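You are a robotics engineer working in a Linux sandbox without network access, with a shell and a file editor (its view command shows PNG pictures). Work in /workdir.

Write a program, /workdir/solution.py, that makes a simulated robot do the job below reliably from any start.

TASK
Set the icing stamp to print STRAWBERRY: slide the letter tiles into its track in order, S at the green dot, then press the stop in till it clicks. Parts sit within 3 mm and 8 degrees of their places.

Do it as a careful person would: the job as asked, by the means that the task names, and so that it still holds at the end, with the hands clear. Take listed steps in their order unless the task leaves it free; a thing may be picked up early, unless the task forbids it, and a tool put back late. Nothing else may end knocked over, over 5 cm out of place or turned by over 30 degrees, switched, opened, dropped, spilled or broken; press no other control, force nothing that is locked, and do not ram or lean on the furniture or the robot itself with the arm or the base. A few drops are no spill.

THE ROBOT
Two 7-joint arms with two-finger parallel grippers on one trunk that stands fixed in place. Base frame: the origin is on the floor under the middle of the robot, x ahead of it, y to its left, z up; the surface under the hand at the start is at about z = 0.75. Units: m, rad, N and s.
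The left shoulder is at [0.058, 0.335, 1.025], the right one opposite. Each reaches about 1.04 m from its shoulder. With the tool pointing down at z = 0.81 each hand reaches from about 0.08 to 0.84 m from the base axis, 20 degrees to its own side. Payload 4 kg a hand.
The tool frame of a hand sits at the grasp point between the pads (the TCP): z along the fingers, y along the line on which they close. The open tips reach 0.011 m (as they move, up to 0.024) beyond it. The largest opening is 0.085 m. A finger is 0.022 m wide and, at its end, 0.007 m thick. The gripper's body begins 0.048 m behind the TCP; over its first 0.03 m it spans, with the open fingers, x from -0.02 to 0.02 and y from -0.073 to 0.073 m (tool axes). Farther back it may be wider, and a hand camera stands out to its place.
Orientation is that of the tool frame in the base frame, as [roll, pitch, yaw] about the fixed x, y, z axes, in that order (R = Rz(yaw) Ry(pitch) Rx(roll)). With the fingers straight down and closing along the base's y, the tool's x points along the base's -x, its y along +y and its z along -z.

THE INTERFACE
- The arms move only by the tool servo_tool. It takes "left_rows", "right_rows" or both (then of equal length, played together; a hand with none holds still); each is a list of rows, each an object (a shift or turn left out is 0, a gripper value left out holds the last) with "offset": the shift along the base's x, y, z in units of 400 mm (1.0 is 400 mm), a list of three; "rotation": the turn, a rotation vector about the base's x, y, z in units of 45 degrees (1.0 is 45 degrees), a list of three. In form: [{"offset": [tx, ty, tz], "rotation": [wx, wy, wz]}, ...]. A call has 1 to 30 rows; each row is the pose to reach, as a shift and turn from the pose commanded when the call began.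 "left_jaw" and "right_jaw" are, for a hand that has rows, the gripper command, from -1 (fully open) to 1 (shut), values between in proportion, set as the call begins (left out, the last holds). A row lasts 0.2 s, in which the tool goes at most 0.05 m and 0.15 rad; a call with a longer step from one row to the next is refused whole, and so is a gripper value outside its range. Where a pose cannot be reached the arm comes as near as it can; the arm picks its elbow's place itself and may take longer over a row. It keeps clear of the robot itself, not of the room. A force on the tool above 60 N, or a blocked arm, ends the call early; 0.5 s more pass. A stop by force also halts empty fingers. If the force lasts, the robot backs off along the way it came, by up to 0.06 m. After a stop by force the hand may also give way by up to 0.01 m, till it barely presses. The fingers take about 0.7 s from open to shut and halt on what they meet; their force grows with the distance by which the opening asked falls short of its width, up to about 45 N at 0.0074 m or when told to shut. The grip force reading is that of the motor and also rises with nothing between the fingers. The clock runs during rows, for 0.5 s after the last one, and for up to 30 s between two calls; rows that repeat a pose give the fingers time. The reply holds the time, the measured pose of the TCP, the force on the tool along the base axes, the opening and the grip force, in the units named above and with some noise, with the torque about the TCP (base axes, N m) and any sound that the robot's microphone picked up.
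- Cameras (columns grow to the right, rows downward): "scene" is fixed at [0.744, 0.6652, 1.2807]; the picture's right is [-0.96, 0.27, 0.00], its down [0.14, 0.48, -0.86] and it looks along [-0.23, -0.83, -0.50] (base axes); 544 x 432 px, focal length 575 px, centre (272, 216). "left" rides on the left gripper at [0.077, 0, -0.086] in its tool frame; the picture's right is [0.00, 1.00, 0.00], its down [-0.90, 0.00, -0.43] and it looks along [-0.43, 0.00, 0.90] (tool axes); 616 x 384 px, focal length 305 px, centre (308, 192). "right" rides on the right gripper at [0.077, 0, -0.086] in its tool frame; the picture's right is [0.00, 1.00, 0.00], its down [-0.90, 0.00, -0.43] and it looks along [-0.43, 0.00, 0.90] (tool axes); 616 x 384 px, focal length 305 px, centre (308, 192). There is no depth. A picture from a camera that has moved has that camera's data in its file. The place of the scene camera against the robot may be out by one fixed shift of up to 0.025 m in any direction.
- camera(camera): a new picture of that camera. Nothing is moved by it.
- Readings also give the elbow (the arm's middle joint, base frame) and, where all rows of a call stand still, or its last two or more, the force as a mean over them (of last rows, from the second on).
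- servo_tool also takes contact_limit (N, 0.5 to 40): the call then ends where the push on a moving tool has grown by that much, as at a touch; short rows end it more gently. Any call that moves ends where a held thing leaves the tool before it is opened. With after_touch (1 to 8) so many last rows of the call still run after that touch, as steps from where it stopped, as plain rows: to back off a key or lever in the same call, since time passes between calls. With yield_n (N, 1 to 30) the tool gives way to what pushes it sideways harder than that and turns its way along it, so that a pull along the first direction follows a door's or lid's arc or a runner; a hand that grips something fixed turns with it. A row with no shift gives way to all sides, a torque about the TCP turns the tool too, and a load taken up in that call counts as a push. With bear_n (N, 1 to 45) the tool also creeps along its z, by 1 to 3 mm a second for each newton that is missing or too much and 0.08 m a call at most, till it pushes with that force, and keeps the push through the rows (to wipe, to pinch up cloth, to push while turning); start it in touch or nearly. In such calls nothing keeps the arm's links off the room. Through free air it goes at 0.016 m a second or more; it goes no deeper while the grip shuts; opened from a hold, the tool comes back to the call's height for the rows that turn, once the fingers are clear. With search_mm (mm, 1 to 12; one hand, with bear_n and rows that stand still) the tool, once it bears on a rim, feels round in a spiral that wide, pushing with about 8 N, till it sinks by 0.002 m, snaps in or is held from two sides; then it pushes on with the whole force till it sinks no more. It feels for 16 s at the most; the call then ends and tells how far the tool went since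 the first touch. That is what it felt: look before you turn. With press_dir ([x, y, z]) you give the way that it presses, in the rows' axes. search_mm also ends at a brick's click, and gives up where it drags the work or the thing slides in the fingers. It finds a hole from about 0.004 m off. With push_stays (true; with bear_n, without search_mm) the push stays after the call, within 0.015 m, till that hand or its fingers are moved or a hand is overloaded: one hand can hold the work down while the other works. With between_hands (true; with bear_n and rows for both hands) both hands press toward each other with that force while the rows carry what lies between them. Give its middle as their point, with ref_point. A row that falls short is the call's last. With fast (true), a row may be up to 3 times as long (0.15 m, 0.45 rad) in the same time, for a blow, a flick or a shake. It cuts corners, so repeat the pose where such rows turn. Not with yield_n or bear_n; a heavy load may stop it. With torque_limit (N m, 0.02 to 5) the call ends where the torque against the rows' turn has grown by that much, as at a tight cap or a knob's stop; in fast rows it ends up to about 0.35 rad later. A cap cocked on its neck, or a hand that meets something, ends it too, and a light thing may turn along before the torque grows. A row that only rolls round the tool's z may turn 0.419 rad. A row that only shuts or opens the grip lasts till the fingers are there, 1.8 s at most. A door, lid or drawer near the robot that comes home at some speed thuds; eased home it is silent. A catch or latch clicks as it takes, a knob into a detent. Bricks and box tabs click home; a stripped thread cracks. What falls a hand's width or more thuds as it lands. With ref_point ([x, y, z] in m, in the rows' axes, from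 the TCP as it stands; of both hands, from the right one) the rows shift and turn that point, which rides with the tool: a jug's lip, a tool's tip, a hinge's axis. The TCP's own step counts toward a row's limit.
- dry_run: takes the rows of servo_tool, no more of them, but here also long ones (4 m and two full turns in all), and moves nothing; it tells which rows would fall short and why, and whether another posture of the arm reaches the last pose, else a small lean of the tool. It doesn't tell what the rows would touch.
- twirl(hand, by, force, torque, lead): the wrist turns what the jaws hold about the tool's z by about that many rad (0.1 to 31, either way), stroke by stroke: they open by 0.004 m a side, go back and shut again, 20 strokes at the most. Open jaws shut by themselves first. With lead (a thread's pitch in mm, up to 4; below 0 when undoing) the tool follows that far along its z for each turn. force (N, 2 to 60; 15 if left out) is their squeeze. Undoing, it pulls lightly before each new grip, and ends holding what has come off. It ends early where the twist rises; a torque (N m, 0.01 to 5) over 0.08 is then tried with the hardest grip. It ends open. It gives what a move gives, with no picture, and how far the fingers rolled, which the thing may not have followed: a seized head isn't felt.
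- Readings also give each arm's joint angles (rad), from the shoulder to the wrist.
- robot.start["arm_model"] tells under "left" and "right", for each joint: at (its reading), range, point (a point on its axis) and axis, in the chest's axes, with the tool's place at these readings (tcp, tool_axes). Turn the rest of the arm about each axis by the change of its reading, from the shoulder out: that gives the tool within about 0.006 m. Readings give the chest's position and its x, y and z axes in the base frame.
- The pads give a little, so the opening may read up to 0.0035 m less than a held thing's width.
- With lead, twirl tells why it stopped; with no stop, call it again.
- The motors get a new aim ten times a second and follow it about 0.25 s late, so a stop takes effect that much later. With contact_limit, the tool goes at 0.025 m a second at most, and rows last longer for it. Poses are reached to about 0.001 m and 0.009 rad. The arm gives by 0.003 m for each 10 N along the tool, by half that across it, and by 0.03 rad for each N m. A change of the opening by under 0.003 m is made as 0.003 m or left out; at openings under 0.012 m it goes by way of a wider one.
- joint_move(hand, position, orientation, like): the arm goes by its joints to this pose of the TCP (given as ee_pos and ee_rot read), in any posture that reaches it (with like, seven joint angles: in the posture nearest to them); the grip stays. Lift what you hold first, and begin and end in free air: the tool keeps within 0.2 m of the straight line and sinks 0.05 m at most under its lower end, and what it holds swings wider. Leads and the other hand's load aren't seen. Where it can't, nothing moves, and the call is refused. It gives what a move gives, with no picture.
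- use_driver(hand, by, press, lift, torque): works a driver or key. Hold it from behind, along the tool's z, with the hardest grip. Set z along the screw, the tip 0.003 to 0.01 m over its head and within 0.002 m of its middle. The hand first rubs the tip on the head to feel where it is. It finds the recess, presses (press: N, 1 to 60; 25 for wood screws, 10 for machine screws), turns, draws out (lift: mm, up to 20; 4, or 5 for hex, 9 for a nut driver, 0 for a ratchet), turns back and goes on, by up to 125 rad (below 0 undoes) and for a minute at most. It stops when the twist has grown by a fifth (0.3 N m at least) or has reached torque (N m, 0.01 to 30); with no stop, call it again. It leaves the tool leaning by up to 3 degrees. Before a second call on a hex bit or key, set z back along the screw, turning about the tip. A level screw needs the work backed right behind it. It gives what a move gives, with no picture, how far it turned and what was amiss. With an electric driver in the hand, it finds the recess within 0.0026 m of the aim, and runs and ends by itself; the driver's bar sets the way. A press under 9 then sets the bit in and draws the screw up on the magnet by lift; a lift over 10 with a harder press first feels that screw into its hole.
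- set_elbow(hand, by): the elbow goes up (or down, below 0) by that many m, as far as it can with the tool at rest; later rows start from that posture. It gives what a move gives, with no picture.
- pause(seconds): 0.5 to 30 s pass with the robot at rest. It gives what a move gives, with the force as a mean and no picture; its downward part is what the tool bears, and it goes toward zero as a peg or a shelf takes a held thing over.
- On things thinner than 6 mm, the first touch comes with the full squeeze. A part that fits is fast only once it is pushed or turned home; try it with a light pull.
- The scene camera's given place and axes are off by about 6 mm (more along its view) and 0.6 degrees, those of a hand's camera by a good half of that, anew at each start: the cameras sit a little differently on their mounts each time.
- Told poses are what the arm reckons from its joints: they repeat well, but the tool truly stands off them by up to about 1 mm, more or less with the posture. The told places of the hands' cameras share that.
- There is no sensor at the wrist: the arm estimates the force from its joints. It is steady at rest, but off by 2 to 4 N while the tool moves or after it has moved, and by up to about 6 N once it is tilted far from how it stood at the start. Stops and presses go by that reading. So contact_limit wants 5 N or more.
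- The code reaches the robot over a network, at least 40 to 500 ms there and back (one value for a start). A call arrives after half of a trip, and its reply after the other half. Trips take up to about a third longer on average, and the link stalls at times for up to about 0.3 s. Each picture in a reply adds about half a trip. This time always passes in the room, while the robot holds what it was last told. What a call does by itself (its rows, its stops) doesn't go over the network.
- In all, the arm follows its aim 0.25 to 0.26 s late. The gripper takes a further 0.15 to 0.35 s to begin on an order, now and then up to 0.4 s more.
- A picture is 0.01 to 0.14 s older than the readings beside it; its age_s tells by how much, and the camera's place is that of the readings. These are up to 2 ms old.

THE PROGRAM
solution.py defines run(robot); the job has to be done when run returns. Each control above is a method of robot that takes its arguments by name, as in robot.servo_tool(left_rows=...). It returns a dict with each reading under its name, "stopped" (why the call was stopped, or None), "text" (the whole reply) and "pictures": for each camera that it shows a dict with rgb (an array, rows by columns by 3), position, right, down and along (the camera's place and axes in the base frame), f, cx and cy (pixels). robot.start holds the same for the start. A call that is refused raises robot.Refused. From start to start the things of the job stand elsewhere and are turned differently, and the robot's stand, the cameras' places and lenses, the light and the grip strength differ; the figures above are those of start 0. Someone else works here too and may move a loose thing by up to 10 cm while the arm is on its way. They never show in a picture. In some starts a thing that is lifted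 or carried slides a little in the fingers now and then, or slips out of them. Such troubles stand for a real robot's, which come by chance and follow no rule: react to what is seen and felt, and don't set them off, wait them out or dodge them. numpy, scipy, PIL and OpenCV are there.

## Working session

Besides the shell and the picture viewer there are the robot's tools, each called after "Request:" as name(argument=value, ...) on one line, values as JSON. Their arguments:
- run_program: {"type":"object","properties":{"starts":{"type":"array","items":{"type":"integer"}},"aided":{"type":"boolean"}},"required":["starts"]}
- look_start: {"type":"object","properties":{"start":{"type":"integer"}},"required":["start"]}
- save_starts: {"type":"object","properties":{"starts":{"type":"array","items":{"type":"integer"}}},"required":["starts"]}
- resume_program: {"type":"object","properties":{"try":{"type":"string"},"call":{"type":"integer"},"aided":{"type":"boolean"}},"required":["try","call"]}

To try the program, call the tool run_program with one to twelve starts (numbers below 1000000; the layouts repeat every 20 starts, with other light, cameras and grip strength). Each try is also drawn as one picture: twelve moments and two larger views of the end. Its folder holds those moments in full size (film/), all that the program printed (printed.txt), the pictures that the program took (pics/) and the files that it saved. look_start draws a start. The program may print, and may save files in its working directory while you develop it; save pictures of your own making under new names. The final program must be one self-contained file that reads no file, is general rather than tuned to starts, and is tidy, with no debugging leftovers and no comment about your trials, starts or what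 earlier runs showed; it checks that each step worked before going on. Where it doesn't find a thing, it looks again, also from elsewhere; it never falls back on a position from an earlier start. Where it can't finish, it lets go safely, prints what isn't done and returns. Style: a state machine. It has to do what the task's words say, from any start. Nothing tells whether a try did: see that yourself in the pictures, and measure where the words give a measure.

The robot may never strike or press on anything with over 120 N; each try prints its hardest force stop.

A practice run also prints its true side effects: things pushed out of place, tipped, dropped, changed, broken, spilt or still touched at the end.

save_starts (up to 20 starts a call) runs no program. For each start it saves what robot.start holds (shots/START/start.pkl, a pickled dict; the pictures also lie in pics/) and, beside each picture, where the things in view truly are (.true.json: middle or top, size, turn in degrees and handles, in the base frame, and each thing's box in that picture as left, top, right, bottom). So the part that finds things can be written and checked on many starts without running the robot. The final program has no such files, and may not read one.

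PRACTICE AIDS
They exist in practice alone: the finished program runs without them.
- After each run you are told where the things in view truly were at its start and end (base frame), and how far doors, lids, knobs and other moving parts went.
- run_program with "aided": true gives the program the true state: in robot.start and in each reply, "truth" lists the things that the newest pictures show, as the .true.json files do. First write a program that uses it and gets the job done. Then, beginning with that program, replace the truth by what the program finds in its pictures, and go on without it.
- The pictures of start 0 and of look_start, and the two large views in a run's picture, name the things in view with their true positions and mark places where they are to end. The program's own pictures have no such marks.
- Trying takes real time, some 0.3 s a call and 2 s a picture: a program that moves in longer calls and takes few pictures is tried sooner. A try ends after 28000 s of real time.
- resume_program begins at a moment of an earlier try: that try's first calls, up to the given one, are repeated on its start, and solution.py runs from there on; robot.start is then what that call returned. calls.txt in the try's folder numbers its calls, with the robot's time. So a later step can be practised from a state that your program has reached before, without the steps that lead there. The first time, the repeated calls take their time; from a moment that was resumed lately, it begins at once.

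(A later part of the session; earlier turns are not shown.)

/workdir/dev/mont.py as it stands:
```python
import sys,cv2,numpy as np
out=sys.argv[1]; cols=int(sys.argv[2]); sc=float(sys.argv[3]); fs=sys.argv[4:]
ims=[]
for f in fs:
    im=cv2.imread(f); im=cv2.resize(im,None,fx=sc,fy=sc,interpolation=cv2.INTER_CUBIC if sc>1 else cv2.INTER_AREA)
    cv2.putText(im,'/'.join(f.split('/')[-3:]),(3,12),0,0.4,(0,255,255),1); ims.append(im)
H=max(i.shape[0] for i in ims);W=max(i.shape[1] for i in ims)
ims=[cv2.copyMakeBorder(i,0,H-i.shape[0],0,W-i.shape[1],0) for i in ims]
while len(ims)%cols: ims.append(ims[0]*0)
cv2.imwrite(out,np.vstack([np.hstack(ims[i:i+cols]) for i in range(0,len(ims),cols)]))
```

```bash
cd /workdir; cut -c1-170 runs/005_start0/printed.txt | head -48; python3 dev/mont.py pics/m.png 3 1 $(ls runs/005_start0/pics/*left.png | sed -n '2,8p;39,45p' | head -9)
```

```text
  ERR [0.0456 0.1479 0.0204] [ 0.0097 -0.0015 -1.493 ]
letter s tile (np.float64(0.5241824933791164), np.float64(0.5043590090926388))
at t 16.1 p [0.657  0.0723 0.7664] ht [-1.1 25.9] F [-0.6, 1.1, 2.3] w 0.0301 0.1 q [0.714, 0.859, 0.34, 1.604, -0.143, 0.307, -0.391]
grip t 17.7 p [0.6567 0.071  0.7669] ht [-1.2 26. ] F [0.3, 1.4, 2.1] w 0.02 45.0 q [0.728, 0.86, 0.354, 1.6, -0.14, 0.314, -0.4]
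hover t 23.7 p [0.7438 0.1884 0.8005] ht [-7.8 26.2] F [-0.8, 0.6, -0.4] w 0.02 44.6 q [0.279, 0.841, 0.106, 1.445, -0.101, 0.403, -0.007]
in t 25.8 p [0.7434 0.1893 0.7875] ht [-8.3 25.8] F [-1.2, 0.0, 0.5] w 0.02 44.4 q [0.276, 0.864, 0.101, 1.445, -0.098, 0.387, 0.0]
open t 27.1 p [0.7434 0.1892 0.7876] ht [-7.8 25.8] F [-1.3, 0.2, 0.6] w 0.0248 0.0 q [0.283, 0.864, 0.11, 1.443, -0.099, 0.389, -0.01]
slid t 29.3 p [0.739  0.1509 0.7874] ht [-7.8 26.2] F [0.1, 0.4, -0.7] w 0.0248 0.0 q [0.363, 0.871, 0.14, 1.435, -0.106, 0.389, -0.072]
[('t', [0.727, 0.084, 0.767], -98.0, 0), ('s', [0.737, 0.153, 0.782], -98.0, 0)]
letter t tile (np.float64(0.41770414367261954), np.float64(0.814743260020151))
at t 38.0 p [0.5395 0.1203 0.7661] ht [10.8 26.1] F [-1.4, 1.0, 0.6] w 0.0296 0.0 q [0.977, 0.75, 0.531, 1.995, -0.173, 0.147, -0.651]
grip t 39.6 p [0.5386 0.1201 0.7666] ht [11.1 25.9] F [-1.0, 0.8, 0.6] w 0.02 44.7 q [0.979, 0.749, 0.534, 1.991, -0.175, 0.159, -0.654]
hover t 47.6 p [0.7441 0.1896 0.8003] ht [-8.  25.7] F [-0.5, -0.8, 0.8] w 0.02 44.8 q [0.26, 0.845, 0.079, 1.433, -0.058, 0.421, -0.035]
  ERR [-0.0001 -0.0002  0.0022] [ 0.0002 -0.0013  0.0018]
in t 49.6 p [0.7437 0.189  0.7897] ht [-7.9 26.1] F [-2.2, -0.3, 4.7] w 0.02 44.3 q [0.264, 0.859, 0.079, 1.449, -0.059, 0.382, -0.037]
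open t 51.0 p [0.7436 0.1889 0.7856] ht [-8.  26.1] F [-0.3, -0.8, -0.6] w 0.0248 0.1 q [0.264, 0.866, 0.079, 1.45, -0.059, 0.374, -0.037]
slid t 53.2 p [0.7382 0.1512 0.788 ] ht [-8.  26.1] F [0.5, 0.6, 0.2] w 0.0248 0.0 q [0.358, 0.869, 0.124, 1.433, -0.063, 0.393, -0.106]
[('t', [0.726, 0.084, 0.767], -98.0, 0), ('s', [0.73, 0.116, 0.782], -95.0, 0), ('t', [0.735, 0.153, 0.782], -98.0, 0)]
letter r tile (np.float64(0.441596505587942), np.float64(0.491626932274273))
at t 61.6 p [0.5664 0.0732 0.7665] ht [-6.2 25.9] F [-0.7, 0.7, 1.3] w 0.0296 0.1 q [0.808, 0.742, 0.33, 1.908, -0.099, 0.117, -0.401]
grip t 63.2 p [0.5673 0.0729 0.7667] ht [-5.7 26. ] F [-0.3, 0.9, 1.1] w 0.02 45.0 q [0.829, 0.747, 0.351, 1.901, -0.105, 0.127, -0.412]
hover t 69.6 p [0.7427 0.1893 0.7999] ht [-7.9 26. ] F [-1.3, -0.5, -0.5] w 0.02 45.3 q [0.262, 0.84, 0.08, 1.447, -0.061, 0.403, -0.033]
in t 71.6 p [0.7429 0.1889 0.7876] ht [-7.9 26. ] F [-0.6, -0.2, 1.3] w 0.02 45.5 q [0.262, 0.86, 0.079, 1.452, -0.063, 0.379, -0.033]
open t 73.0 p [0.7429 0.1889 0.7877] ht [-8.4 26.1] F [-0.6, -0.9, 0.6] w 0.0248 0.1 q [0.265, 0.86, 0.082, 1.452, -0.058, 0.377, -0.03]
slid t 75.2 p [0.7377 0.1505 0.7875] ht [-7.9 26. ] F [0.7, 0.9, 0.6] w 0.0248 0.0 q [0.358, 0.869, 0.124, 1.433, -0.066, 0.393, -0.105]
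[('t', [0.726, 0.084, 0.767], -98.0, 0), ('s', [0.728, 0.096, 0.782], -95.0, 0), ('t', [0.73, 0.116, 0.782], -95.0, 0), ('r', [0.736, 0.153, 0.782], -98.0, 0)]
letter a tile (np.float64(0.4662439105542838), np.float64(0.48187829858166265))
at t 82.9 p [0.6348 0.1791 0.7658] ht [ 6.3 26.3] F [0.7, 0.4, 0.7] w 0.0296 0.1 q [0.592, 0.778, 0.337, 1.819, -0.103, 0.166, -0.408]
grip t 84.5 p [0.6348 0.1794 0.7661] ht [ 5.9 25.8] F [0.8, -0.1, -0.7] w 0.02 44.9 q [0.581, 0.777, 0.328, 1.813, -0.098, 0.178, -0.398]
hover t 90.2 p [0.7436 0.1893 0.8005] ht [-8.  26.2] F [-1.3, 0.2, 0.2] w 0.02 45.1 q [0.248, 0.84, 0.059, 1.445, -0.037, 0.4, -0.051]
  NOTE stopped in row 4 (left hand): the force on the tool changed by as much as was asked; the commanded pose now lies on the row's line, as far along as the tool got ["
in t 92.4 p [0.7428 0.188  0.7935] ht [-8.  26.2] F [-0.1, 0.7, 1.4] w 0.02 44.1 q [0.262, 0.85, 0.072, 1.452, -0.031, 0.386, -0.059]
open t 93.8 p [0.7427 0.1903 0.7878] ht [-8.  25.6] F [0.5, 1.0, -1.0] w 0.0248 0.0 q [0.244, 0.862, 0.058, 1.443, -0.035, 0.391, -0.049]
slid t 96.1 p [0.7369 0.1502 0.7864] ht [-8.  26.2] F [0.8, 0.3, -0.2] w 0.0248 0.0 q [0.354, 0.869, 0.115, 1.438, -0.037, 0.386, -0.129]
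[('t', [0.726, 0.084, 0.767], -98.0, 0), ('s', [0.725, 0.075, 0.782], -95.0, 0), ('t', [0.728, 0.095, 0.782], -95.0, 0), ('a', [0.736, 0.152, 0.782], -98.0, 0), ('r', [0.
letter w tile (np.float64(0.5744111039495391), np.float64(1.59747525838455))
at t 105.0 p [0.5556 0.0232 0.7663] ht [45.2 26. ] F [-0.4, 0.8, 0.5] w 0.0296 0.1 q [1.183, 1.023, 0.726, 1.405, -0.201, 0.845, -1.408]
grip t 106.6 p [0.5553 0.0223 0.7664] ht [45.1 26.1] F [-0.5, 1.1, 0.7] w 0.02 44.8 q [1.185, 1.025, 0.728, 1.403, -0.201, 0.848, -1.41]
hover t 113.5 p [0.7425 0.1895 0.8004] ht [-7.9 25.9] F [-1.0, 0.4, -0.9] w 0.02 45.4 q [0.237, 0.84, 0.037, 1.445, 0.01, 0.407, -0.091]
in t 115.5 p [0.7423 0.1893 0.7874] ht [-7.8 26. ] F [0.2, 0.2, 0.4] w 0.02 45.0 q [0.25, 0.86, 0.051, 1.45, 0.014, 0.38, -0.099]
open t 116.9 p [0.7428 0.1896 0.7876] ht [-8.3 25.9] F [-0.1, -0.4, 0.1] w 0.0248 0.0 q [0.232, 0.86, 0.031, 1.449, 0.012, 0.38, -0.084]
slid t 119.1 p [0.7375 0.1503 0.7874] ht [-8.3 25.9] F [-0.4, 1.1, -0.3] w 0.0248 0.0 q [0.328, 0.869, 0.077, 1.429, 0.007, 0.394, -0.155]
[('t', [0.726, 0.084, 0.767], -98.0, 0), ('s', [0.722, 0.056, 0.782], -95.0, 0), ('t', [0.725, 0.076, 0.782], -95.0, 0), ('a', [0.73, 0.116, 0.782], -95.0, 0), ('w', [0.7
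letter e tile (np.float64(0.6324915306174758), np.float64(1.381343482751477))
at t 127.6 p [ 0.6362 -0.0107  0.7651] ht [36.1 26.3] F [-0.6, -0.5, -0.1] w 0.0296 0.1 q [1.031, 1.11, 0.649, 1.122, -0.155, 0.911, -1.276]
grip t 129.2 p [ 0.6365 -0.0107  0.7664] ht [36.3 25.8] F [-1.0, -0.4, -0.4] w 0.02 44.2 q [1.025, 1.103, 0.644, 1.126, -0.159, 0.909, -1.269]
hover t 136.1 p [0.7425 0.1893 0.8008] ht [-7.9 25.8] F [-0.2, 0.0, 0.1] w 0.02 44.9 q [0.173, 0.845, -0.086, 1.435, 0.25, 0.424, -0.281]
  NOTE stopped in row 4 (left hand): the force on the tool changed by as much as was asked; the commanded pose now lies on the row's line, as far along as the tool got ["
```

View /workdir/pics/m.png

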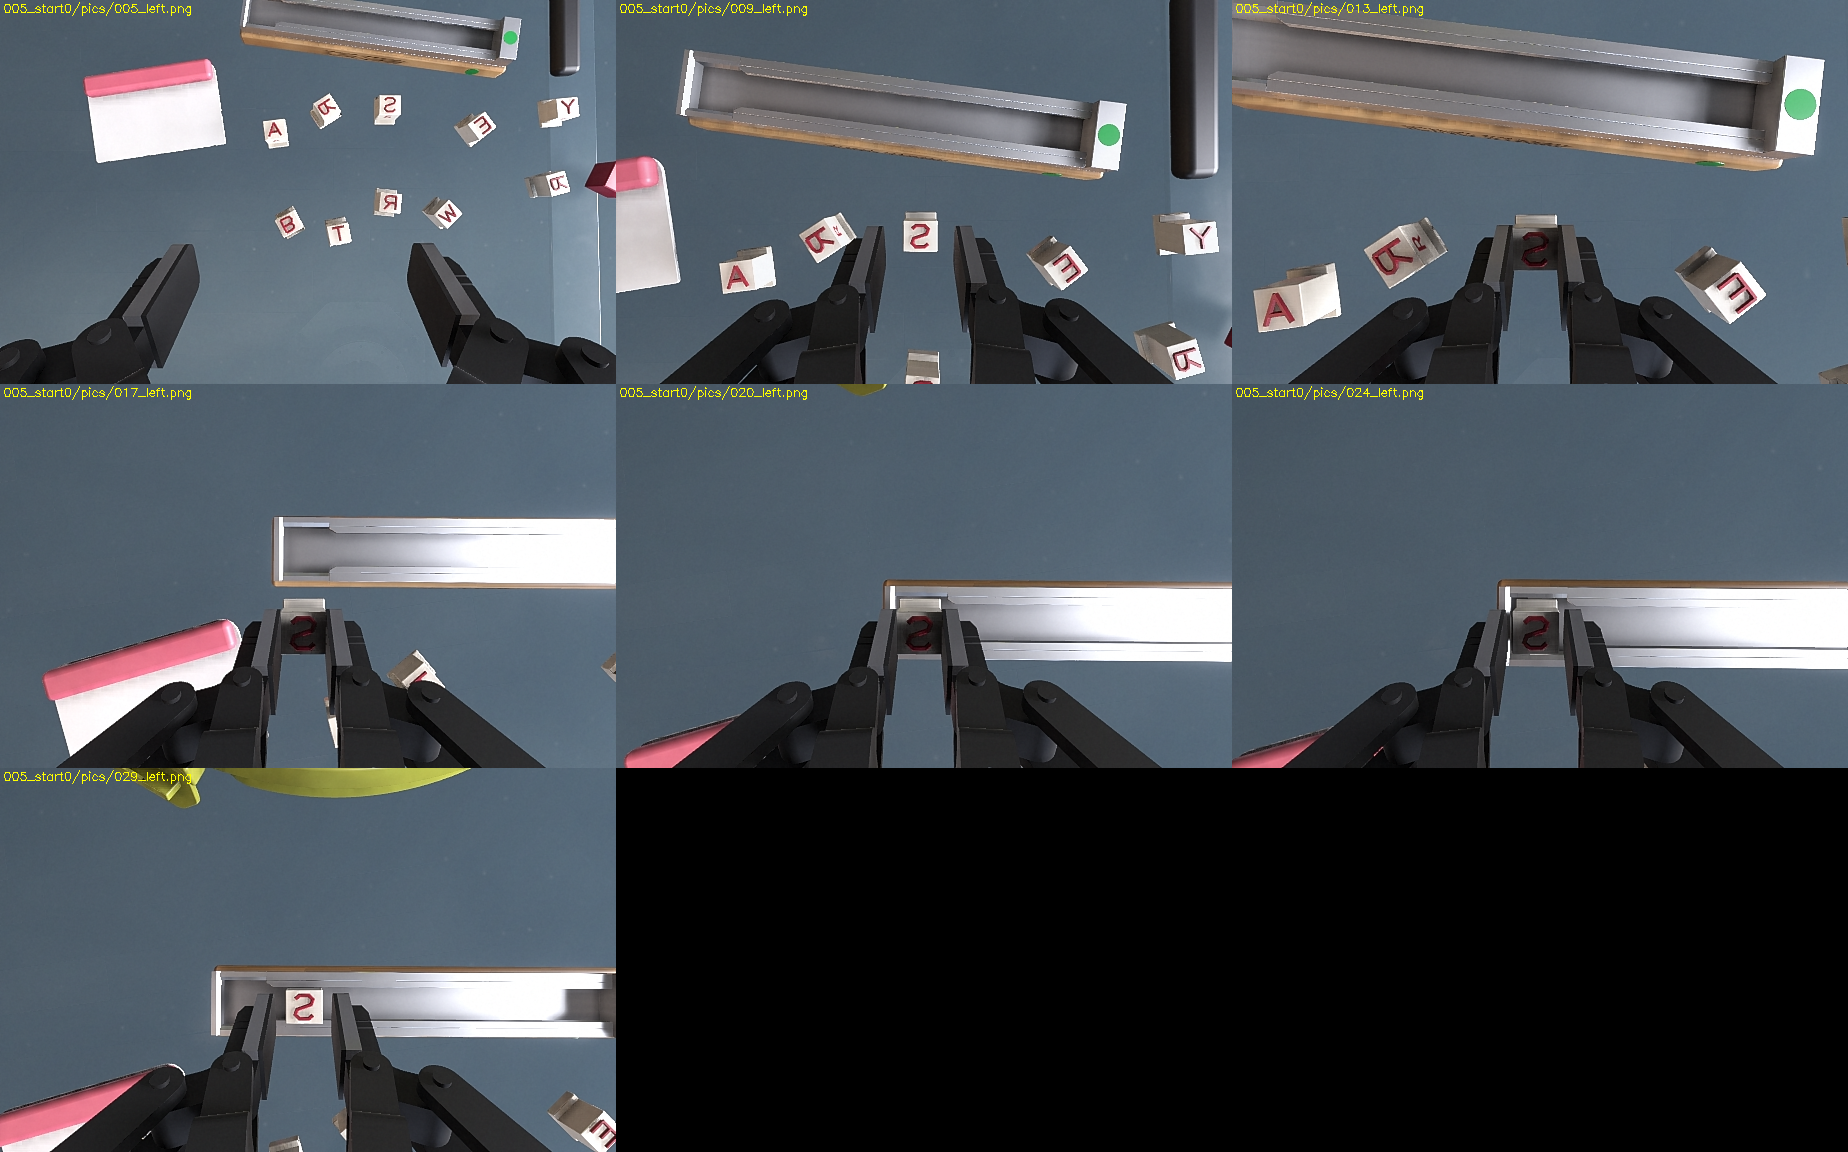

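```bash
cd /workdir; cat > dev/base.py <<'E'
import numpy as np, cv2, pickle
from scipy.spatial.transform import Rotation as Rot
np.set_printoptions(precision=4,suppress=True,linewidth=150)
def Rz(a): return Rot.from_euler('z',a).as_matrix()
def Ry(a): return Rot.from_euler('y',a).as_matrix()
def wrap(a): return (a+np.pi)%(2*np.pi)-np.pi
def toolR(h,t): return Rz(h)@Ry(-t)@np.diag([1.,-1,-1])
def dirv(h): return np.array([np.cos(h),np.sin(h),0])
CAM=np.array([0.077,0,-0.086]); TIP=0.0235; TILT=np.radians(26); UP=np.array([0,0,1.])
class Arm:
    def __init__(s,robot,side,sh):
        s.robot=robot; s.side=side; s.sh=sh; s.shoulder=np.array([0.058,0.335 if side=='left' else -0.335,1.025])
        m=robot.start['arm_model'][side]; s.sign=np.sign(m['axis'][6][2])
        s.ce=np.array(s.g('ee_pos')); s.cR=s.R
    def g(s,k): return s.sh['last'][s.side+'_'+k]
    @property
    def R(s): return Rot.from_euler('xyz',s.g('ee_rot')).as_matrix()
    @property
    def p(s): return np.array(s.g('ee_pos'))+s.R[:,2]*TIP
    @property
    def cp(s): return s.ce+s.cR[:,2]*TIP
    def ht(s):
        R=s.cR; h=np.arctan2(R[0,1],-R[1,1]); w=s.p-R[:,2]*0.333-s.shoulder
        g=np.arctan2(w[1],w[0])+s.sign*s.g('joint angles')[6]; h=g+wrap(h-g)
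        return h,np.arctan2(R[2,0],-R[2,2])
    def reach(s,p,h,t=TILT):
        w=p-toolR(h,t)[:,2]*0.333-s.shoulder
        return np.linalg.norm(w), h-np.arctan2(w[1],w[0])
    def ok(s,p,h,t=TILT):
        d,j=s.reach(p,h,t); return 0.33<d<0.715 and abs(j)<2.2
    def go(s,p=None,h=None,t=None,width=None,step=0.04,rstep=0.13,hold=0,**kw):
        h0,t0=s.ht(); p=s.cp if p is None else np.array(p,float); h=h0 if h is None else h; t=t0 if t is None else t
        while True:
            p0=s.cp; R0=s.cR; h0,t0=s.ht(); e0=s.ce
            n=max(1,int(np.ceil(max(np.linalg.norm(p-p0)/step,np.hypot(h-h0,t-t0)/rstep))))
            m=min(n,22); rows=[]
            for i in range(1,m+1):
                k=i/n; R=toolR(h0+k*(h-h0),t0+k*(t-t0)); e=p0+k*(p-p0)-R[:,2]*TIP
                rows.append({'offset':list((e-e0)/0.4),'rotation':list(Rot.from_matrix(R@R0.T).as_rotvec()/(np.pi/4))})
            if m==n: rows+=[rows[-1]]*hold
            a={s.side+'_rows':rows}
            if width is not None: a[s.side+'_jaw']=float(np.clip(1-2*width/0.085,-1,1))
            r=s.sh['last']=s.robot.servo_tool(**a,**kw)
            s.ce,s.cR=e,R
            extra=[l for l in r['text'].split('\n') if not l.startswith(('left','right','chest','clock','stopped'))]
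            if extra or r['stopped']: print('  NOTE',r['clock'],s.side,(r['stopped'] or '')[:130],extra)
            de=np.array(s.g('ee_pos'))-e; dr=Rot.from_matrix(s.R@R.T).as_rotvec()
            s.sh['errs'].append(np.r_[de,dr,bool(r['stopped'])])
            if r['stopped'] or ((np.linalg.norm(de)>0.004 or np.linalg.norm(dr)>0.03) and not kw):
                print('  ERR',de,dr); s.ce=np.array(s.g('ee_pos')); s.cR=s.R; return r
            if not kw: s.ce=s.ce+0.2*de; s.cR=Rot.from_rotvec(0.2*dr).as_matrix()@s.cR
            if m==n: return r
    def info(s,tag): print(tag,'t',s.sh['last']['clock'],'p',s.p,'F',s.g('wrist_force'),'w',s.g('width'),s.g('grip_force'))
E
cat > dev/aided.py <<'E'
def run(robot):
    sh={'last':robot.start,'errs':[]}; A={k:Arm(robot,k,sh) for k in ('left','right')}; log=[]
    try: job(robot,sh,A,log)
    finally: pickle.dump({'log':log,'errs':sh['errs']},open('log.pkl','wb'))
def job(robot,sh,A,log):
    def snap(a,tag=''):
        r=robot.camera(camera=a.side); r['state']={k:v for k,v in sh['last'].items() if k not in('truth','text')}; r['tag']=tag; r['side']=a.side; log.append(r); return r['truth']
    def get(tr,n): return [t for t in tr if t['name']==n]
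    def near(tr,t): return min(get(tr,t['name']),key=lambda x:np.linalg.norm(np.array(x['centre'])-t['centre']),default=t)
    def pocket(st):
        a=np.radians(st['yaw']); return a,dirv(a),np.array(st['centre'][:2]+[0.75])
    def park(a): a.go(np.r_[a.cp[:2],max(a.cp[2],0.9)]); a.go([0.42,np.sign(a.shoulder[1])*0.5,1.0],0,TILT)
    tr=robot.start['truth']; st=get(tr,'icing stamp')[0]; a,u,c=pocket(st)
    hi=wrap(a+np.pi/2); flip=abs(hi)>np.pi/2; off=-np.pi/2 if flip else np.pi/2; hi=wrap(a+off)
    M=min(A.values(),key=lambda x:x.reach(c-u*0.1,hi)[0]); O=[x for x in A.values() if x is not M][0]
    park(O)
    things=[t for t in tr if 'tile' in t['name'] or 'stop' in t['name']]
    mid=np.mean([t['centre'] for t in things],0)
    for dy in (0.2,0.0,-0.15):
        M.go([0.62,c[1]*0.5+dy*np.sign(M.shoulder[1]),0.90],0,TILT,width=0.085); snap(M,'scan')
    for h,z in ((-1.2,0.85),(0,0.83),(1.0,0.85)):
        M.go(np.r_[mid[:2],z]-dirv(h)*0.06,h,TILT); snap(M,'cal')
    cur=M
    def use(x):
        nonlocal cur
        if cur is not x: park(cur); x.go(np.r_[0.5,np.sign(x.shoulder[1])*0.2,0.9],0,TILT); cur=x
    def pick(x,t,h,w,z):
        use(x); x.go(np.r_[x.cp[:2],max(x.cp[2],0.83)])
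        x.go(np.r_[t['centre'][:2],0.83]-dirv(h)*0.04,h,TILT,width=w+0.009); t2=near(snap(x,'pre'),t)
        if np.linalg.norm(np.array(t2['centre'])-t['centre'])>0.004 or abs(t2['yaw']-t['yaw'])>5 or t2['tilt']>5:
            print('MOVED',t,t2); t.update(t2); return False
        g=np.r_[t2['centre'][:2],z]+dirv(h)*0.002
        x.go(g+UP*0.035); x.go(g,h,TILT,step=0.01)
        x.go(g,h,TILT,width=0,hold=2); x.info('grip '+t['name'])
        r=x.go(g+UP*0.055,h,TILT,step=0.02); t3=near(snap(x,'held'),t); print('   held',t3['centre'],t3['yaw'],t3['tilt'],x.p,x.g('width'))
        if x.g('width')<0.012: t.update(t3); return False
        return True
    def clear(t,p,h):
        d=1
        for o in things:
            if o is t or o['centre'][2]>0.772: continue
            q=(np.array(o['centre'])-p)@Rz(h); d=min(d,np.hypot(max(abs(q[0])-0.012,0),max(abs(q[1])-0.022,0))-0.013)
        return d
    def bring(t,stop):
        for k in range(6):
            t.update(near(robot.camera(camera='scene')['truth'],t)) if k else 0
            if t['tilt']>20: print('TIPPED',t); return False
            p=np.r_[t['centre'][:2],0.767]; y=np.radians(t['yaw']); z=0.7685 if stop else 0.7675
            hs=[wrap(y+off+j*np.pi/2) for j in range(4)]
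            d=[h for h in (hs if stop else hs[:1]) if M.ok(p,h) and clear(t,p,h)>0.002 and abs(h)<1.7]
            if d:
                if pick(M,t,min(d,key=abs),0.026 if stop else 0.02,z): return True
                continue
            S=np.array([0.44,c[1]*0.5,0.767]); best=None
            for x in (M,O):
                for j,h in enumerate(hs):
                    h2=wrap(hi+j*np.pi/2) if not stop else hi
                    if x.ok(p,h) and x.ok(S,h2) and abs(h)<2.0:
                        cost=(x is O)*2+abs(h)+abs(h2)-min(clear(t,p,h),0.004)*1000
                        if best is None or cost<best[0]: best=(cost,x,h,h2)
            _,x,h,h2=best
            if not pick(x,t,h,0.026 if stop else 0.02,z): continue
            S[2]=z; r=x.go(S+UP*0.055,h2,TILT); t3=near(snap(x,'held2'),dict(t,centre=x.p)); print('   held2',t3['centre'],t3['yaw'],t3['tilt'],x.p,x.g('width'))
            x.go(S+UP*0.01,h2,TILT,step=0.02);x.go(S+UP*0.001,h2,TILT,step=0.005); x.go(width=0.035,hold=2); x.go(S+UP*0.06); t.update(near(snap(x,'set'),dict(t,centre=S)))
    def look():
        nonlocal st,a,u,c,hi
        M.go(c-u*0.09+UP*0.08-dirv(hi)*0.04,hi,TILT); tt=snap(M,'stamp'); st=get(tt,'icing stamp')[0]; a,u,c=pocket(st); hi=wrap(a+off); return tt
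    for i,n in enumerate('strawberry'):
        t=[x for x in things if x['name']==f'letter {n} tile' and x['centre'][2]<0.772][0]
        if not bring(t,False): return
        tt=look(); t3=near(tt,dict(t,centre=M.p)); print('   held3',t3['centre'],t3['yaw'],t3['tilt'],M.p,M.g('width'))
        f=dirv(hi); pk=c-u*0.1075+UP*0.0385+f*0.002
        M.go(pk+UP*0.014,hi,TILT,step=0.02)
        M.go(pk,hi,TILT,step=0.004,contact_limit=10); M.info('in')
        M.go(pk,hi,TILT,width=0.025,hold=2)
        x=min(-0.07,0.097-0.02*i-0.0135)
        M.go(pk+u*(x+0.1075+0.0025),hi,TILT,step=0.008)
        M.go(M.cp-u*0.002); M.go(M.cp+UP*0.025,step=0.015); t['centre']=[0,0,0.78]
        if i==9:
            b=c+u*(x-0.01-0.007-0.004)+f*0.002
            M.go(b+UP*0.06,hi,TILT,width=0,hold=2); M.go(b+UP*0.0385,hi,TILT,step=0.006,contact_limit=10)
            M.go(c+u*(-0.093-0.007+0.001)+f*0.002+UP*0.0385,hi,TILT,step=0.003); M.info('home'); M.go(M.cp-u*0.003);M.go(M.cp+UP*0.03)
        if i in(0,4,8,9):
            tt=look(); print([(x['name'][7:8],x['centre'],x['yaw'],x['tilt']) for x in tt if 'stamp' in x['name'] or ('tile' in x['name'] and x['centre'][2]>0.77)])
    t=get(things,'end stop')[0]
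    if not bring(t,True): return
    look(); f=dirv(hi); pk=c-u*0.1065+f*0.002
    M.go(pk+UP*0.06,hi,TILT,step=0.02); snap(M,'hover')
    M.go(pk+UP*0.0495,hi,TILT,step=0.003,contact_limit=8); M.info('stop in'); snap(M,'stopin')
    M.go(width=0.030,hold=2); M.go(pk+UP*0.07); print(get(look(),'end stop'))
    pk=c-u*0.108+f*0.009
    M.go(pk+UP*0.062,hi,TILT,width=0,hold=2); M.go(pk+UP*0.045,hi,TILT,step=0.003,contact_limit=6); M.info('touch')
    p=M.cp
    for k in range(1,12):
        r=M.go(p-UP*0.0015*k,hi,TILT,hold=2,contact_limit=40); M.info('press')
        if 'click' in r['text']: break
    M.go(pk+UP*0.08,hi,TILT); print(get(look(),'end stop'))
    M.go(c+UP*0.11-dirv(hi)*0.04,hi,TILT,width=0.085); snap(M,'final')
E
cat dev/base.py dev/aided.py > solution.py
```

```text
(no output)
```

Request:
run_program(starts=[0], aided=true)

```text
start 0: the program crashed; ended at 160 s after 116 calls; force stops 0; side effects: none; picture: runs/006_start0/film.png
truly, at the start (base frame, m): icing stamp middle [0.727, 0.084, 0.767], turned -98.0 degrees; letter s tile middle [0.655, 0.072, 0.762], turned -91.0 degrees; letter t tile middle [0.537, 0.12, 0.762], turned -79.0 degrees; letter r tile middle [0.581, -0.08, 0.762], turned 15.0 degrees; letter a tile middle [0.633, 0.179, 0.762], turned -84.0 degrees; letter w tile middle [0.554, 0.021, 0.762], turned -45.0 degrees; letter b tile middle [0.546, 0.167, 0.762], turned 118.0 degrees; letter e tile middle [0.635, -0.012, 0.762], turned -54.0 degrees; letter r tile middle [0.565, 0.073, 0.762], turned -96.0 degrees; letter r tile middle [0.653, 0.13, 0.762], turned 32.0 degrees; letter y tile middle [0.651, -0.09, 0.762], turned -85.0 degrees; end stop middle [0.585, -0.141, 0.76], turned 63.0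 degrees; icing scraper middle [0.658, 0.3, 0.756], turned -82.0 degrees; strawberry middle [0.691, 0.557, 0.767], turned 172.0 degrees; front carrier clip middle [0.861, 0.21, 0.82], turned to 166.0 degrees (shut 0.0, open 168.0); strawberry middle [0.66, 0.602, 0.77], turned -80.0 degrees
truly, at the end (base frame, m): icing stamp middle [0.726, 0.084, 0.767], turned -98.0 degrees; letter s tile middle [0.722, 0.057, 0.782], turned -95.0 degrees; letter t tile middle [0.725, 0.077, 0.782], turned -95.0 degrees; letter r tile middle [0.728, 0.097, 0.782], turned -95.0 degrees; letter a tile middle [0.73, 0.117, 0.782], turned -95.0 degrees; letter w tile middle [0.736, 0.153, 0.782], turned -98.0 degrees; letter b tile middle [0.546, 0.167, 0.762], turned 118.0 degrees; letter e tile middle [0.635, -0.012, 0.762], turned -54.0 degrees; letter r tile middle [0.565, 0.073, 0.762], turned -96.0 degrees; letter r tile middle [0.653, 0.13, 0.762], turned 32.0 degrees; letter y tile middle [0.651, -0.09, 0.762], turned -85.0 degrees; end stop middle [0.585, -0.141, 0.76], turned 63.0 degrees; icing scraper middle [0.658, 0.3, 0.756], turned -82.0 degrees; front carrier clip middle [0.861, 0.21, 0.82], turned to 166.0 degrees (shut 0.0, open 168.0); icing spatula middle [0.859, -0.095, 0.764], turned 2.0 degrees; iced cake middle [0.991, 0.097, 0.868]
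truly, parts that move: front carrier clip turns from 0 (shut) to 168 (open) degrees: 166 at the start, 166 to 166 on the way, 166 at the end; turntable platter turns from 0 (shut) to 360 (open) degrees: 0 at the start, 0 to 0 on the way, 0 at the end
 [0.6569 0.0717 0.7677] F [0.5, 0.1, 0.2] w 0.02 44.7
   held [0.655, 0.072, 0.818] -91.0 0 [0.6567 0.0718 0.8233] 0.02
   held3 [0.698, 0.18, 0.824] -98.0 1 [0.6995 0.1783 0.8297] 0.02
in t 43.5 p [0.7444 0.191  0.7883] F [-0.4, -0.1, 1.1] w 0.02 45.0
[('t', [0.727, 0.084, 0.767], -98.0, 0), ('s', [0.737, 0.152, 0.782], -98.0, 0)]
grip letter t tile t 58.8 p [0.5392 0.1204 0.7672] F [-0.2, 0.5, 1.4] w 0.02 44.9
   held [0.536, 0.12, 0.818] -79.0 0 [0.5383 0.1202 0.8226] 0.02
   held3 [0.698, 0.179, 0.826] -98.0 0 [0.7007 0.178  0.8307] 0.02
in t 65.6 p [0.7437 0.1903 0.7887] F [0.6, 0.3, 0.5] w 0.02 44.9
grip letter r tile t 80.2 p [ 0.5829 -0.0793  0.7678] F [-0.6, -0.3, 1.1] w 0.0179 44.9
   held [0.581, -0.079, 0.817] 15.0 0 [ 0.5826 -0.0792  0.8228] 0.0179
   held2 [0.44, 0.044, 0.817] -98.0 0 [0.4401 0.0427 0.8224] 0.0179
grip letter r tile t 101.4 p [0.4423 0.0439 0.7677] F [1.2, 0.9, 0.9] w 0.02 44.8
   held [0.44, 0.044, 0.818] -98.0 0 [0.4416 0.0432 0.8233] 0.02
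   held3 [0.698, 0.18, 0.821] -98.0 2 [0.6996 0.1785 0.8295] 0.02
in t 109.0 p [0.7436 0.1901 0.791 ] F [-1.0, 1.0, 5.5] w 0.02 44.8
grip letter a tile t 122.0 p [0.635  0.179  0.7678] F [-0.7, 0.8, 0.9] w 0.02 44.5
   held [0.633, 0.179, 0.817] -84.0 0 [0.6344 0.1794 0.8226] 0.02
   held3 [0.698, 0.179, 0.825] -98.0 0 [0.6991 0.1785 0.8298] 0.02
in t 128.3 p [0.7425 0.1899 0.7884] F [-0.5, 1.8, 1.0] w 0.02 44.8
grip letter w tile t 142.6 p [0.5547 0.0227 0.7677] F [-1.0, -0.6, -0.4] w 0.02 44.5
   held [0.554, 0.021, 0.817] -45.0 0 [0.5558 0.0224 0.823 ] 0.02
   held3 [0.696, 0.178, 0.823] -98.0 0 [0.6985 0.178  0.8291] 0.02
in t 151.8 p [0.7424 0.1899 0.7885] F [0.9, 0.9, 1.5] w 0.02 45.0
[('t', [0.726, 0.084, 0.767], -98.0, 0), ('s', [0.722, 0.057, 0.782], -95.0, 0), ('t', [0.725, 0.077, 0.782], -95.0, 0), ('r', [0.728, 0.097, 0.782], -95.0, 0), ('a', [0.73, 0.117, 0.782], -95.0, 0), ('w', [0.736, 0.153, 0.782], -98.0, 0)]
Traceback (most recent call last):
  File "solution.py", line 56, in run
    try: job(robot,sh,A,log)
         ~~~^^^^^^^^^^^^^^^^
  File "solution.py", line 123, in job
    if not bring(t,False): return
           ~~~~~^^^^^^^^^
  File "solution.py", line 114, in bring
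    _,x,h,h2=best
    ^^^^^^^^
TypeError: cannot unpack non-iterable NoneType object
```

```bash
cd /workdir; sed -i 's/abs(j)<2.2/abs(j)<2.5/' dev/base.py; sed -i 's/and abs(h)<2.0:/and abs(h)<2.3:/' dev/aided.py; cat dev/base.py dev/aided.py > solution.py
```

```text
(no output)
```

Request:
run_program(starts=[0], aided=true)

```text
start 0: the program ran to its end; ended at 391 s after 282 calls; force stops 0; side effects: none; picture: runs/007_start0/film.png
truly, at the start (base frame, m): icing stamp middle [0.727, 0.084, 0.767], turned -98.0 degrees; letter s tile middle [0.655, 0.072, 0.762], turned -91.0 degrees; letter t tile middle [0.537, 0.12, 0.762], turned -79.0 degrees; letter r tile middle [0.581, -0.08, 0.762], turned 15.0 degrees; letter a tile middle [0.633, 0.179, 0.762], turned -84.0 degrees; letter w tile middle [0.554, 0.021, 0.762], turned -45.0 degrees; letter b tile middle [0.546, 0.167, 0.762], turned 118.0 degrees; letter e tile middle [0.635, -0.012, 0.762], turned -54.0 degrees; letter r tile middle [0.565, 0.073, 0.762], turned -96.0 degrees; letter r tile middle [0.653, 0.13, 0.762], turned 32.0 degrees; letter y tile middle [0.651, -0.09, 0.762], turned -85.0 degrees; end stop middle [0.585, -0.141, 0.76], turned 63.0 degrees; icing scraper middle [0.658, 0.3, 0.756], turned -82.0 degrees; strawberry middle [0.691, 0.557, 0.767], turned 172.0 degrees; front carrier clip middle [0.861, 0.21, 0.82], turned to 166.0 degrees (shut 0.0, open 168.0); strawberry middle [0.66, 0.602, 0.77], turned -80.0 degrees
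truly, at the end (base frame, m): icing stamp middle [0.727, 0.081, 0.767], turned -98.0 degrees; letter s tile middle [0.713, -0.017, 0.782], turned -96.0 degrees; letter t tile middle [0.716, 0.003, 0.782], turned -96.0 degrees; letter r tile middle [0.719, 0.023, 0.782], turned -96.0 degrees; letter a tile middle [0.721, 0.042, 0.782], turned -96.0 degrees; letter w tile middle [0.724, 0.062, 0.782], turned -96.0 degrees; letter b tile middle [0.727, 0.082, 0.782], turned -96.0 degrees; letter e tile middle [0.73, 0.101, 0.782], turned -96.0 degrees; letter r tile middle [0.733, 0.121, 0.782], turned -96.0 degrees; letter r tile middle [0.736, 0.141, 0.782], turned -96.0 degrees; letter y tile middle [0.739, 0.161, 0.782], turned -96.0 degrees; end stop middle [0.742, 0.185, 0.781], turned 82.0 degrees; front carrier clip middle [0.861, 0.21, 0.82], turned to 166.0 degrees (shut 0.0, open 168.0); icing spatula middle [0.859, -0.095, 0.764], turned 2.0 degrees; icing scraper middle [0.658, 0.3, 0.756], turned -82.0 degrees; iced cake middle [0.991, 0.097, 0.868]
truly, parts that move: front carrier clip turns from 0 (shut) to 168 (open) degrees: 166 at the start, 166 to 166 on the way, 166 at the end; turntable platter turns from 0 (shut) to 360 (open) degrees: 0 at the start, 0 to 0 on the way, 0 at the end
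 0), ('t', [0.715, 0.006, 0.782], -95.0, 0), ('r', [0.718, 0.025, 0.782], -95.0, 0), ('a', [0.721, 0.045, 0.782], -95.0, 0), ('w', [0.723, 0.065, 0.782], -95.0, 0), ('b', [0.726, 0.084, 0.782], -95.0, 0), ('e', [0.729, 0.104, 0.782], -95.0, 0), ('r', [0.732, 0.124, 0.782], -95.0, 0), ('r', [0.737, 0.16, 0.782], -98.0, 0)]
grip letter y tile t 322.0 p [ 0.6529 -0.0892  0.7672] F [-0.1, 0.0, 2.0] w 0.02 45.0
   held [0.651, -0.09, 0.818] -86.0 0 [ 0.6531 -0.0897  0.8229] 0.02
   held3 [0.697, 0.178, 0.825] -98.0 0 [0.6988 0.1775 0.8311] 0.02
in t 329.4 p [0.7434 0.1886 0.7908] F [0.1, 0.7, 2.9] w 0.02 44.8
home t 339.7 p [0.7419 0.1813 0.7882] F [0.8, 3.4, 0.1] w 0.0 35.8
[('t', [0.726, 0.081, 0.767], -98.0, 0), ('s', [0.712, -0.017, 0.782], -96.0, 0), ('t', [0.715, 0.003, 0.782], -95.0, 0), ('r', [0.718, 0.023, 0.782], -95.0, 0), ('a', [0.721, 0.042, 0.782], -95.0, 0), ('w', [0.724, 0.062, 0.782], -95.0, 0), ('b', [0.726, 0.082, 0.782], -95.0, 0), ('e', [0.729, 0.102, 0.782], -95.0, 0), ('r', [0.732, 0.121, 0.782], -95.0, 0), ('r', [0.735, 0.141, 0.782], -95.0, 0), ('y', [0.737, 0.161, 0.782], -95.0, 0)]
grip end stop t 354.0 p [ 0.5869 -0.1416  0.7686] F [0.0, 0.2, 0.8] w 0.0259 44.9
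   held [0.585, -0.141, 0.815] 63.0 0 [ 0.5867 -0.1419  0.8237] 0.0259
stop in t 362.3 p [0.7424 0.1862 0.7999] F [-0.7, -0.3, -0.2] w 0.0259 45.1
[{'name': 'end stop', 'centre': [0.74, 0.186, 0.782], 'size': [0.026, 0.026, 0.021], 'yaw': 81.0, 'tilt': 0, 'foot_top_z': [0.771, 0.792]}]
touch t 370.9 p [0.751  0.1868 0.7974] F [0.3, 1.0, 3.5] w 0.0 34.6
press t 372.3 p [0.7511 0.1868 0.7973] F [-0.3, 1.1, 5.6] w 0.0 34.8
press t 373.7 p [0.7512 0.1867 0.7974] F [-0.8, 1.1, 6.8] w 0.0 34.8
press t 375.1 p [0.7513 0.1867 0.7973] F [-2.1, 1.3, 9.3] w 0.0 35.2
press t 376.4 p [0.7515 0.1867 0.7973] F [-2.8, 1.5, 10.5] w 0.0 35.2
press t 377.9 p [0.7518 0.1865 0.7971] F [-4.0, 1.6, 12.9] w 0.0 34.8
press t 379.3 p [0.752  0.1865 0.7971] F [-3.0, 1.6, 13.5] w 0.0 35.1
press t 380.6 p [0.7522 0.1865 0.797 ] F [-3.4, 1.7, 14.8] w 0.0 35.0
press t 382.0 p [0.7527 0.1866 0.7968] F [-3.7, 1.9, 16.7] w 0.0 35.0
press t 383.4 p [0.7528 0.1864 0.7967] F [-3.3, 2.6, 17.9] w 0.0 34.7
  NOTE 384.8 left  ['heard: snap']
press t 384.8 p [0.7524 0.1865 0.7959] F [-5.9, 2.5, 19.8] w 0.0 35.1
press t 386.1 p [0.7527 0.1865 0.7959] F [-6.1, 2.6, 21.1] w 0.0 35.0
[{'name': 'end stop', 'centre': [0.742, 0.185, 0.781], 'size': [0.026, 0.026, 0.021], 'yaw': 82.0, 'tilt': 0, 'foot_top_z': [0.77, 0.791]}]
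```

```bash
cd /workdir; ls runs; grep -n "NOTE\|ERR\|MOVED\|TIPPED\|held[23]* " runs/007_start0/printed.txt | cut -c1-130 | head -50; python3 -c "
import pickle,numpy as np
np.set_printoptions(precision=4,suppress=True)
d=pickle.load(open('runs/007_start0/log.pkl','rb'))
e=np.array(d['errs']); print(np.std(e,0),np.percentile(np.abs(e),95,axis=0))
print([(i,r['tag']) for i,r in enumerate(d['log'])][-12:])
import cv2
L=d['log']; ims=[r['pictures'][r['side']]['rgb'] for r in L[-9:]]
cv2.imwrite('pics/m.png',np.vstack([np.hstack(ims[i:i+3]) for i in (0,3,6)])[...,::-1])
"
```

```text
002_start1
003_start0
004_start2
005_start0
006_start0
007_start0
2:   held [0.655, 0.072, 0.817] -91.0 0 [0.6566 0.0723 0.8226] 0.02
3:   held3 [0.698, 0.178, 0.824] -98.0 0 [0.6995 0.1778 0.8293] 0.02
7:   held [0.537, 0.12, 0.817] -79.0 0 [0.5393 0.1203 0.8226] 0.02
8:   held3 [0.698, 0.18, 0.825] -98.0 0 [0.7002 0.1791 0.8301] 0.02
11:   held [0.582, -0.08, 0.818] 15.0 0 [ 0.5831 -0.0797  0.8227] 0.0179
12:   held2 [0.44, 0.043, 0.817] -98.0 0 [0.4397 0.0418 0.8226] 0.0179
14:   held [0.441, 0.043, 0.817] -98.0 0 [0.4433 0.043  0.823 ] 0.02
15:   held3 [0.697, 0.178, 0.825] -98.0 0 [0.6994 0.1772 0.8303] 0.02
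18:   held [0.633, 0.179, 0.816] -84.0 0 [0.6344 0.179  0.8225] 0.02
19:   held3 [0.697, 0.18, 0.823] -98.0 1 [0.6993 0.1798 0.8291] 0.02
22:   held [0.554, 0.021, 0.817] -45.0 0 [0.5552 0.0224 0.8226] 0.02
23:   held3 [0.697, 0.179, 0.825] -98.0 0 [0.6978 0.1771 0.8305] 0.02
24:  NOTE 160.7 left stopped in row 4 (left hand): the force on the tool changed by as much as was asked; the commanded pose now l
25:  ERR [0.0004 0.0005 0.0061] [ 0.0026 -0.0046  0.0002]
29:   held [0.547, 0.167, 0.817] 118.0 0 [0.5472 0.1658 0.823 ] 0.0179
30:   held2 [0.44, 0.041, 0.817] -98.0 0 [0.4396 0.0423 0.8228] 0.0179
32:   held [0.439, 0.04, 0.818] -98.0 0 [0.4421 0.0396 0.8229] 0.02
33:   held3 [0.696, 0.178, 0.826] -98.0 0 [0.6988 0.1778 0.8306] 0.02
36:   held [0.635, -0.012, 0.817] -54.0 0 [ 0.6364 -0.0104  0.8221] 0.02
37:   held3 [0.697, 0.179, 0.825] -97.0 0 [0.6993 0.1789 0.8311] 0.02
38:  NOTE 231.0 left stopped in row 4 (left hand): the force on the tool changed by as much as was asked; the commanded pose now l
39:  ERR [0.0006 0.0001 0.0063] [ 0.0002 -0.0013  0.0038]
42:   held [0.564, 0.073, 0.817] -96.0 0 [0.5666 0.073  0.8227] 0.02
43:   held3 [0.697, 0.179, 0.825] -98.0 0 [0.699  0.1785 0.8296] 0.02
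46:   held [0.649, 0.05, 0.762] 24.0 0 [0.6544 0.1316 0.8234] 0.0
48:   held [0.649, 0.05, 0.818] 24.0 0 [0.6506 0.051  0.823 ] 0.0179
49:   held2 [0.44, 0.044, 0.817] -98.0 0 [0.4395 0.0421 0.8227] 0.0179
51:   held [0.44, 0.044, 0.817] -99.0 0 [0.4422 0.0437 0.8224] 0.02
52:   held3 [0.697, 0.179, 0.826] -98.0 0 [0.6989 0.1782 0.8307] 0.02
56:   held [0.651, -0.09, 0.818] -86.0 0 [ 0.6531 -0.0897  0.8229] 0.02
57:   held3 [0.697, 0.178, 0.825] -98.0 0 [0.6988 0.1775 0.8311] 0.02
62:   held [0.585, -0.141, 0.815] 63.0 0 [ 0.5867 -0.1419  0.8237] 0.0259
75:  NOTE 384.8 left  ['heard: snap']
[0.0006 0.0004 0.0027 0.0025 0.0031 0.0022 0.0958] [0.0011 0.0008 0.0055 0.0051 0.0069 0.005  0.    ]
[(50, 'pre'), (51, 'held'), (52, 'stamp'), (53, 'stamp'), (54, 'pre'), (55, 'held'), (56, 'stamp'), (57, 'hover'), (58, 'stopin'), (59, 'stamp'), (60, 'stamp'), (61, 'final')]
```

View /workdir/pics/m.png

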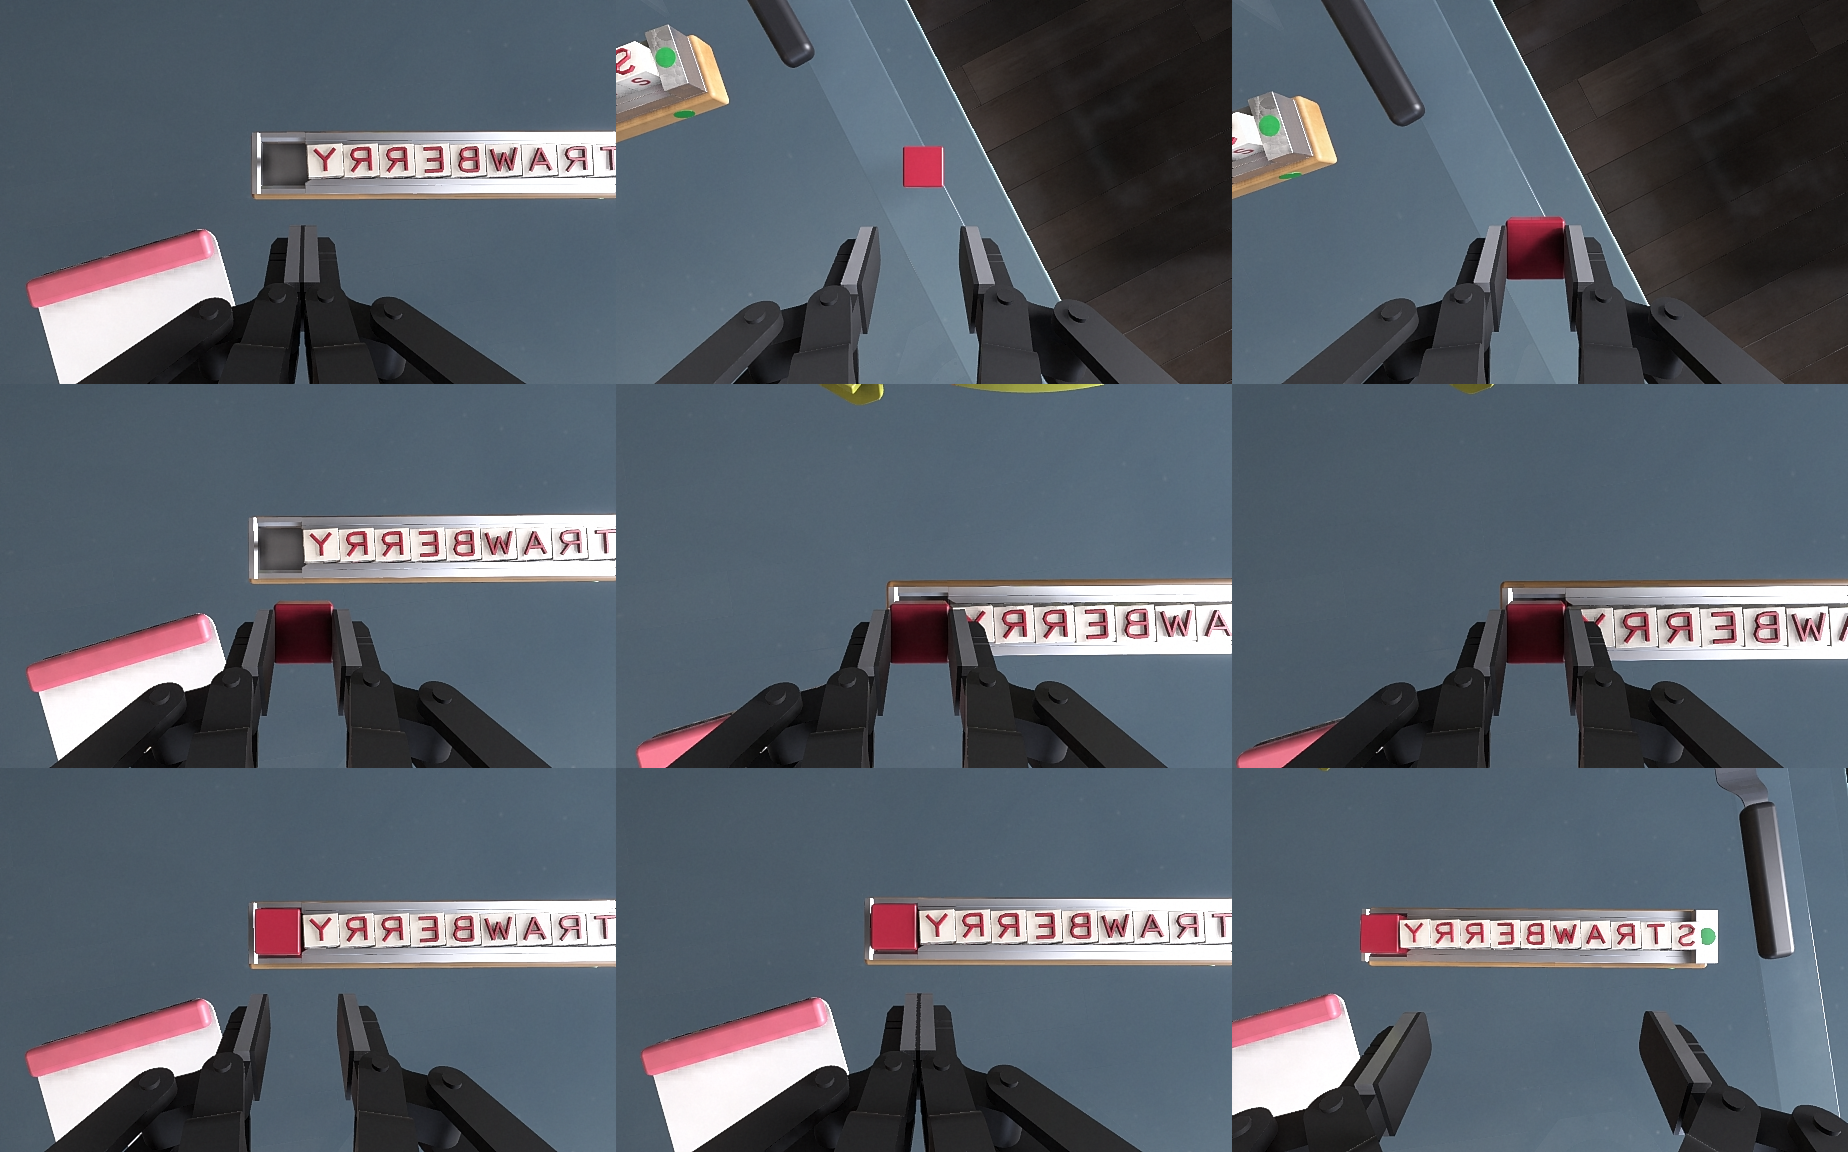

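```bash
cd /workdir; ls -la --time-style=full-iso runs/007_start0 runs/006_start0 | cut -c30-; du -sh runs; df -h . | tail -1
```

```text
4096 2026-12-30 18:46:39.895640265 +0000 .
4096 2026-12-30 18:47:33.019642207 +0000 ..
2375 1970-01-01 00:00:00.000000000 +0000 calls.txt
4096 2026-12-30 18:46:39.887640265 +0000 film
9327 1970-01-01 00:00:00.000000000 +0000 film.png
1668 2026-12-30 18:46:28.207639838 +0000 log.pkl
4096 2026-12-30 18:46:28.187793077 +0000 pics
2527 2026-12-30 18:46:28.207639838 +0000 printed.txt
9313 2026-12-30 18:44:39.712537542 +0000 solution.py



4096 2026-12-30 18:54:22.459657172 +0000 .
4096 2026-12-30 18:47:33.019642207 +0000 ..
6044 1970-01-01 00:00:00.000000000 +0000 calls.txt
4096 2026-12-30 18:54:22.439657171 +0000 film
1539 1970-01-01 00:00:00.000000000 +0000 film.png
3954 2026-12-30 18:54:04.815656527 +0000 log.pkl
4096 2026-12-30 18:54:04.787283871 +0000 pics
6669 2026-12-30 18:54:03.115656465 +0000 printed.txt
9313 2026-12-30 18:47:33.023650492 +0000 solution.py
181M	runs
/dev/vda        252G  1.6G   80G   2% /
```

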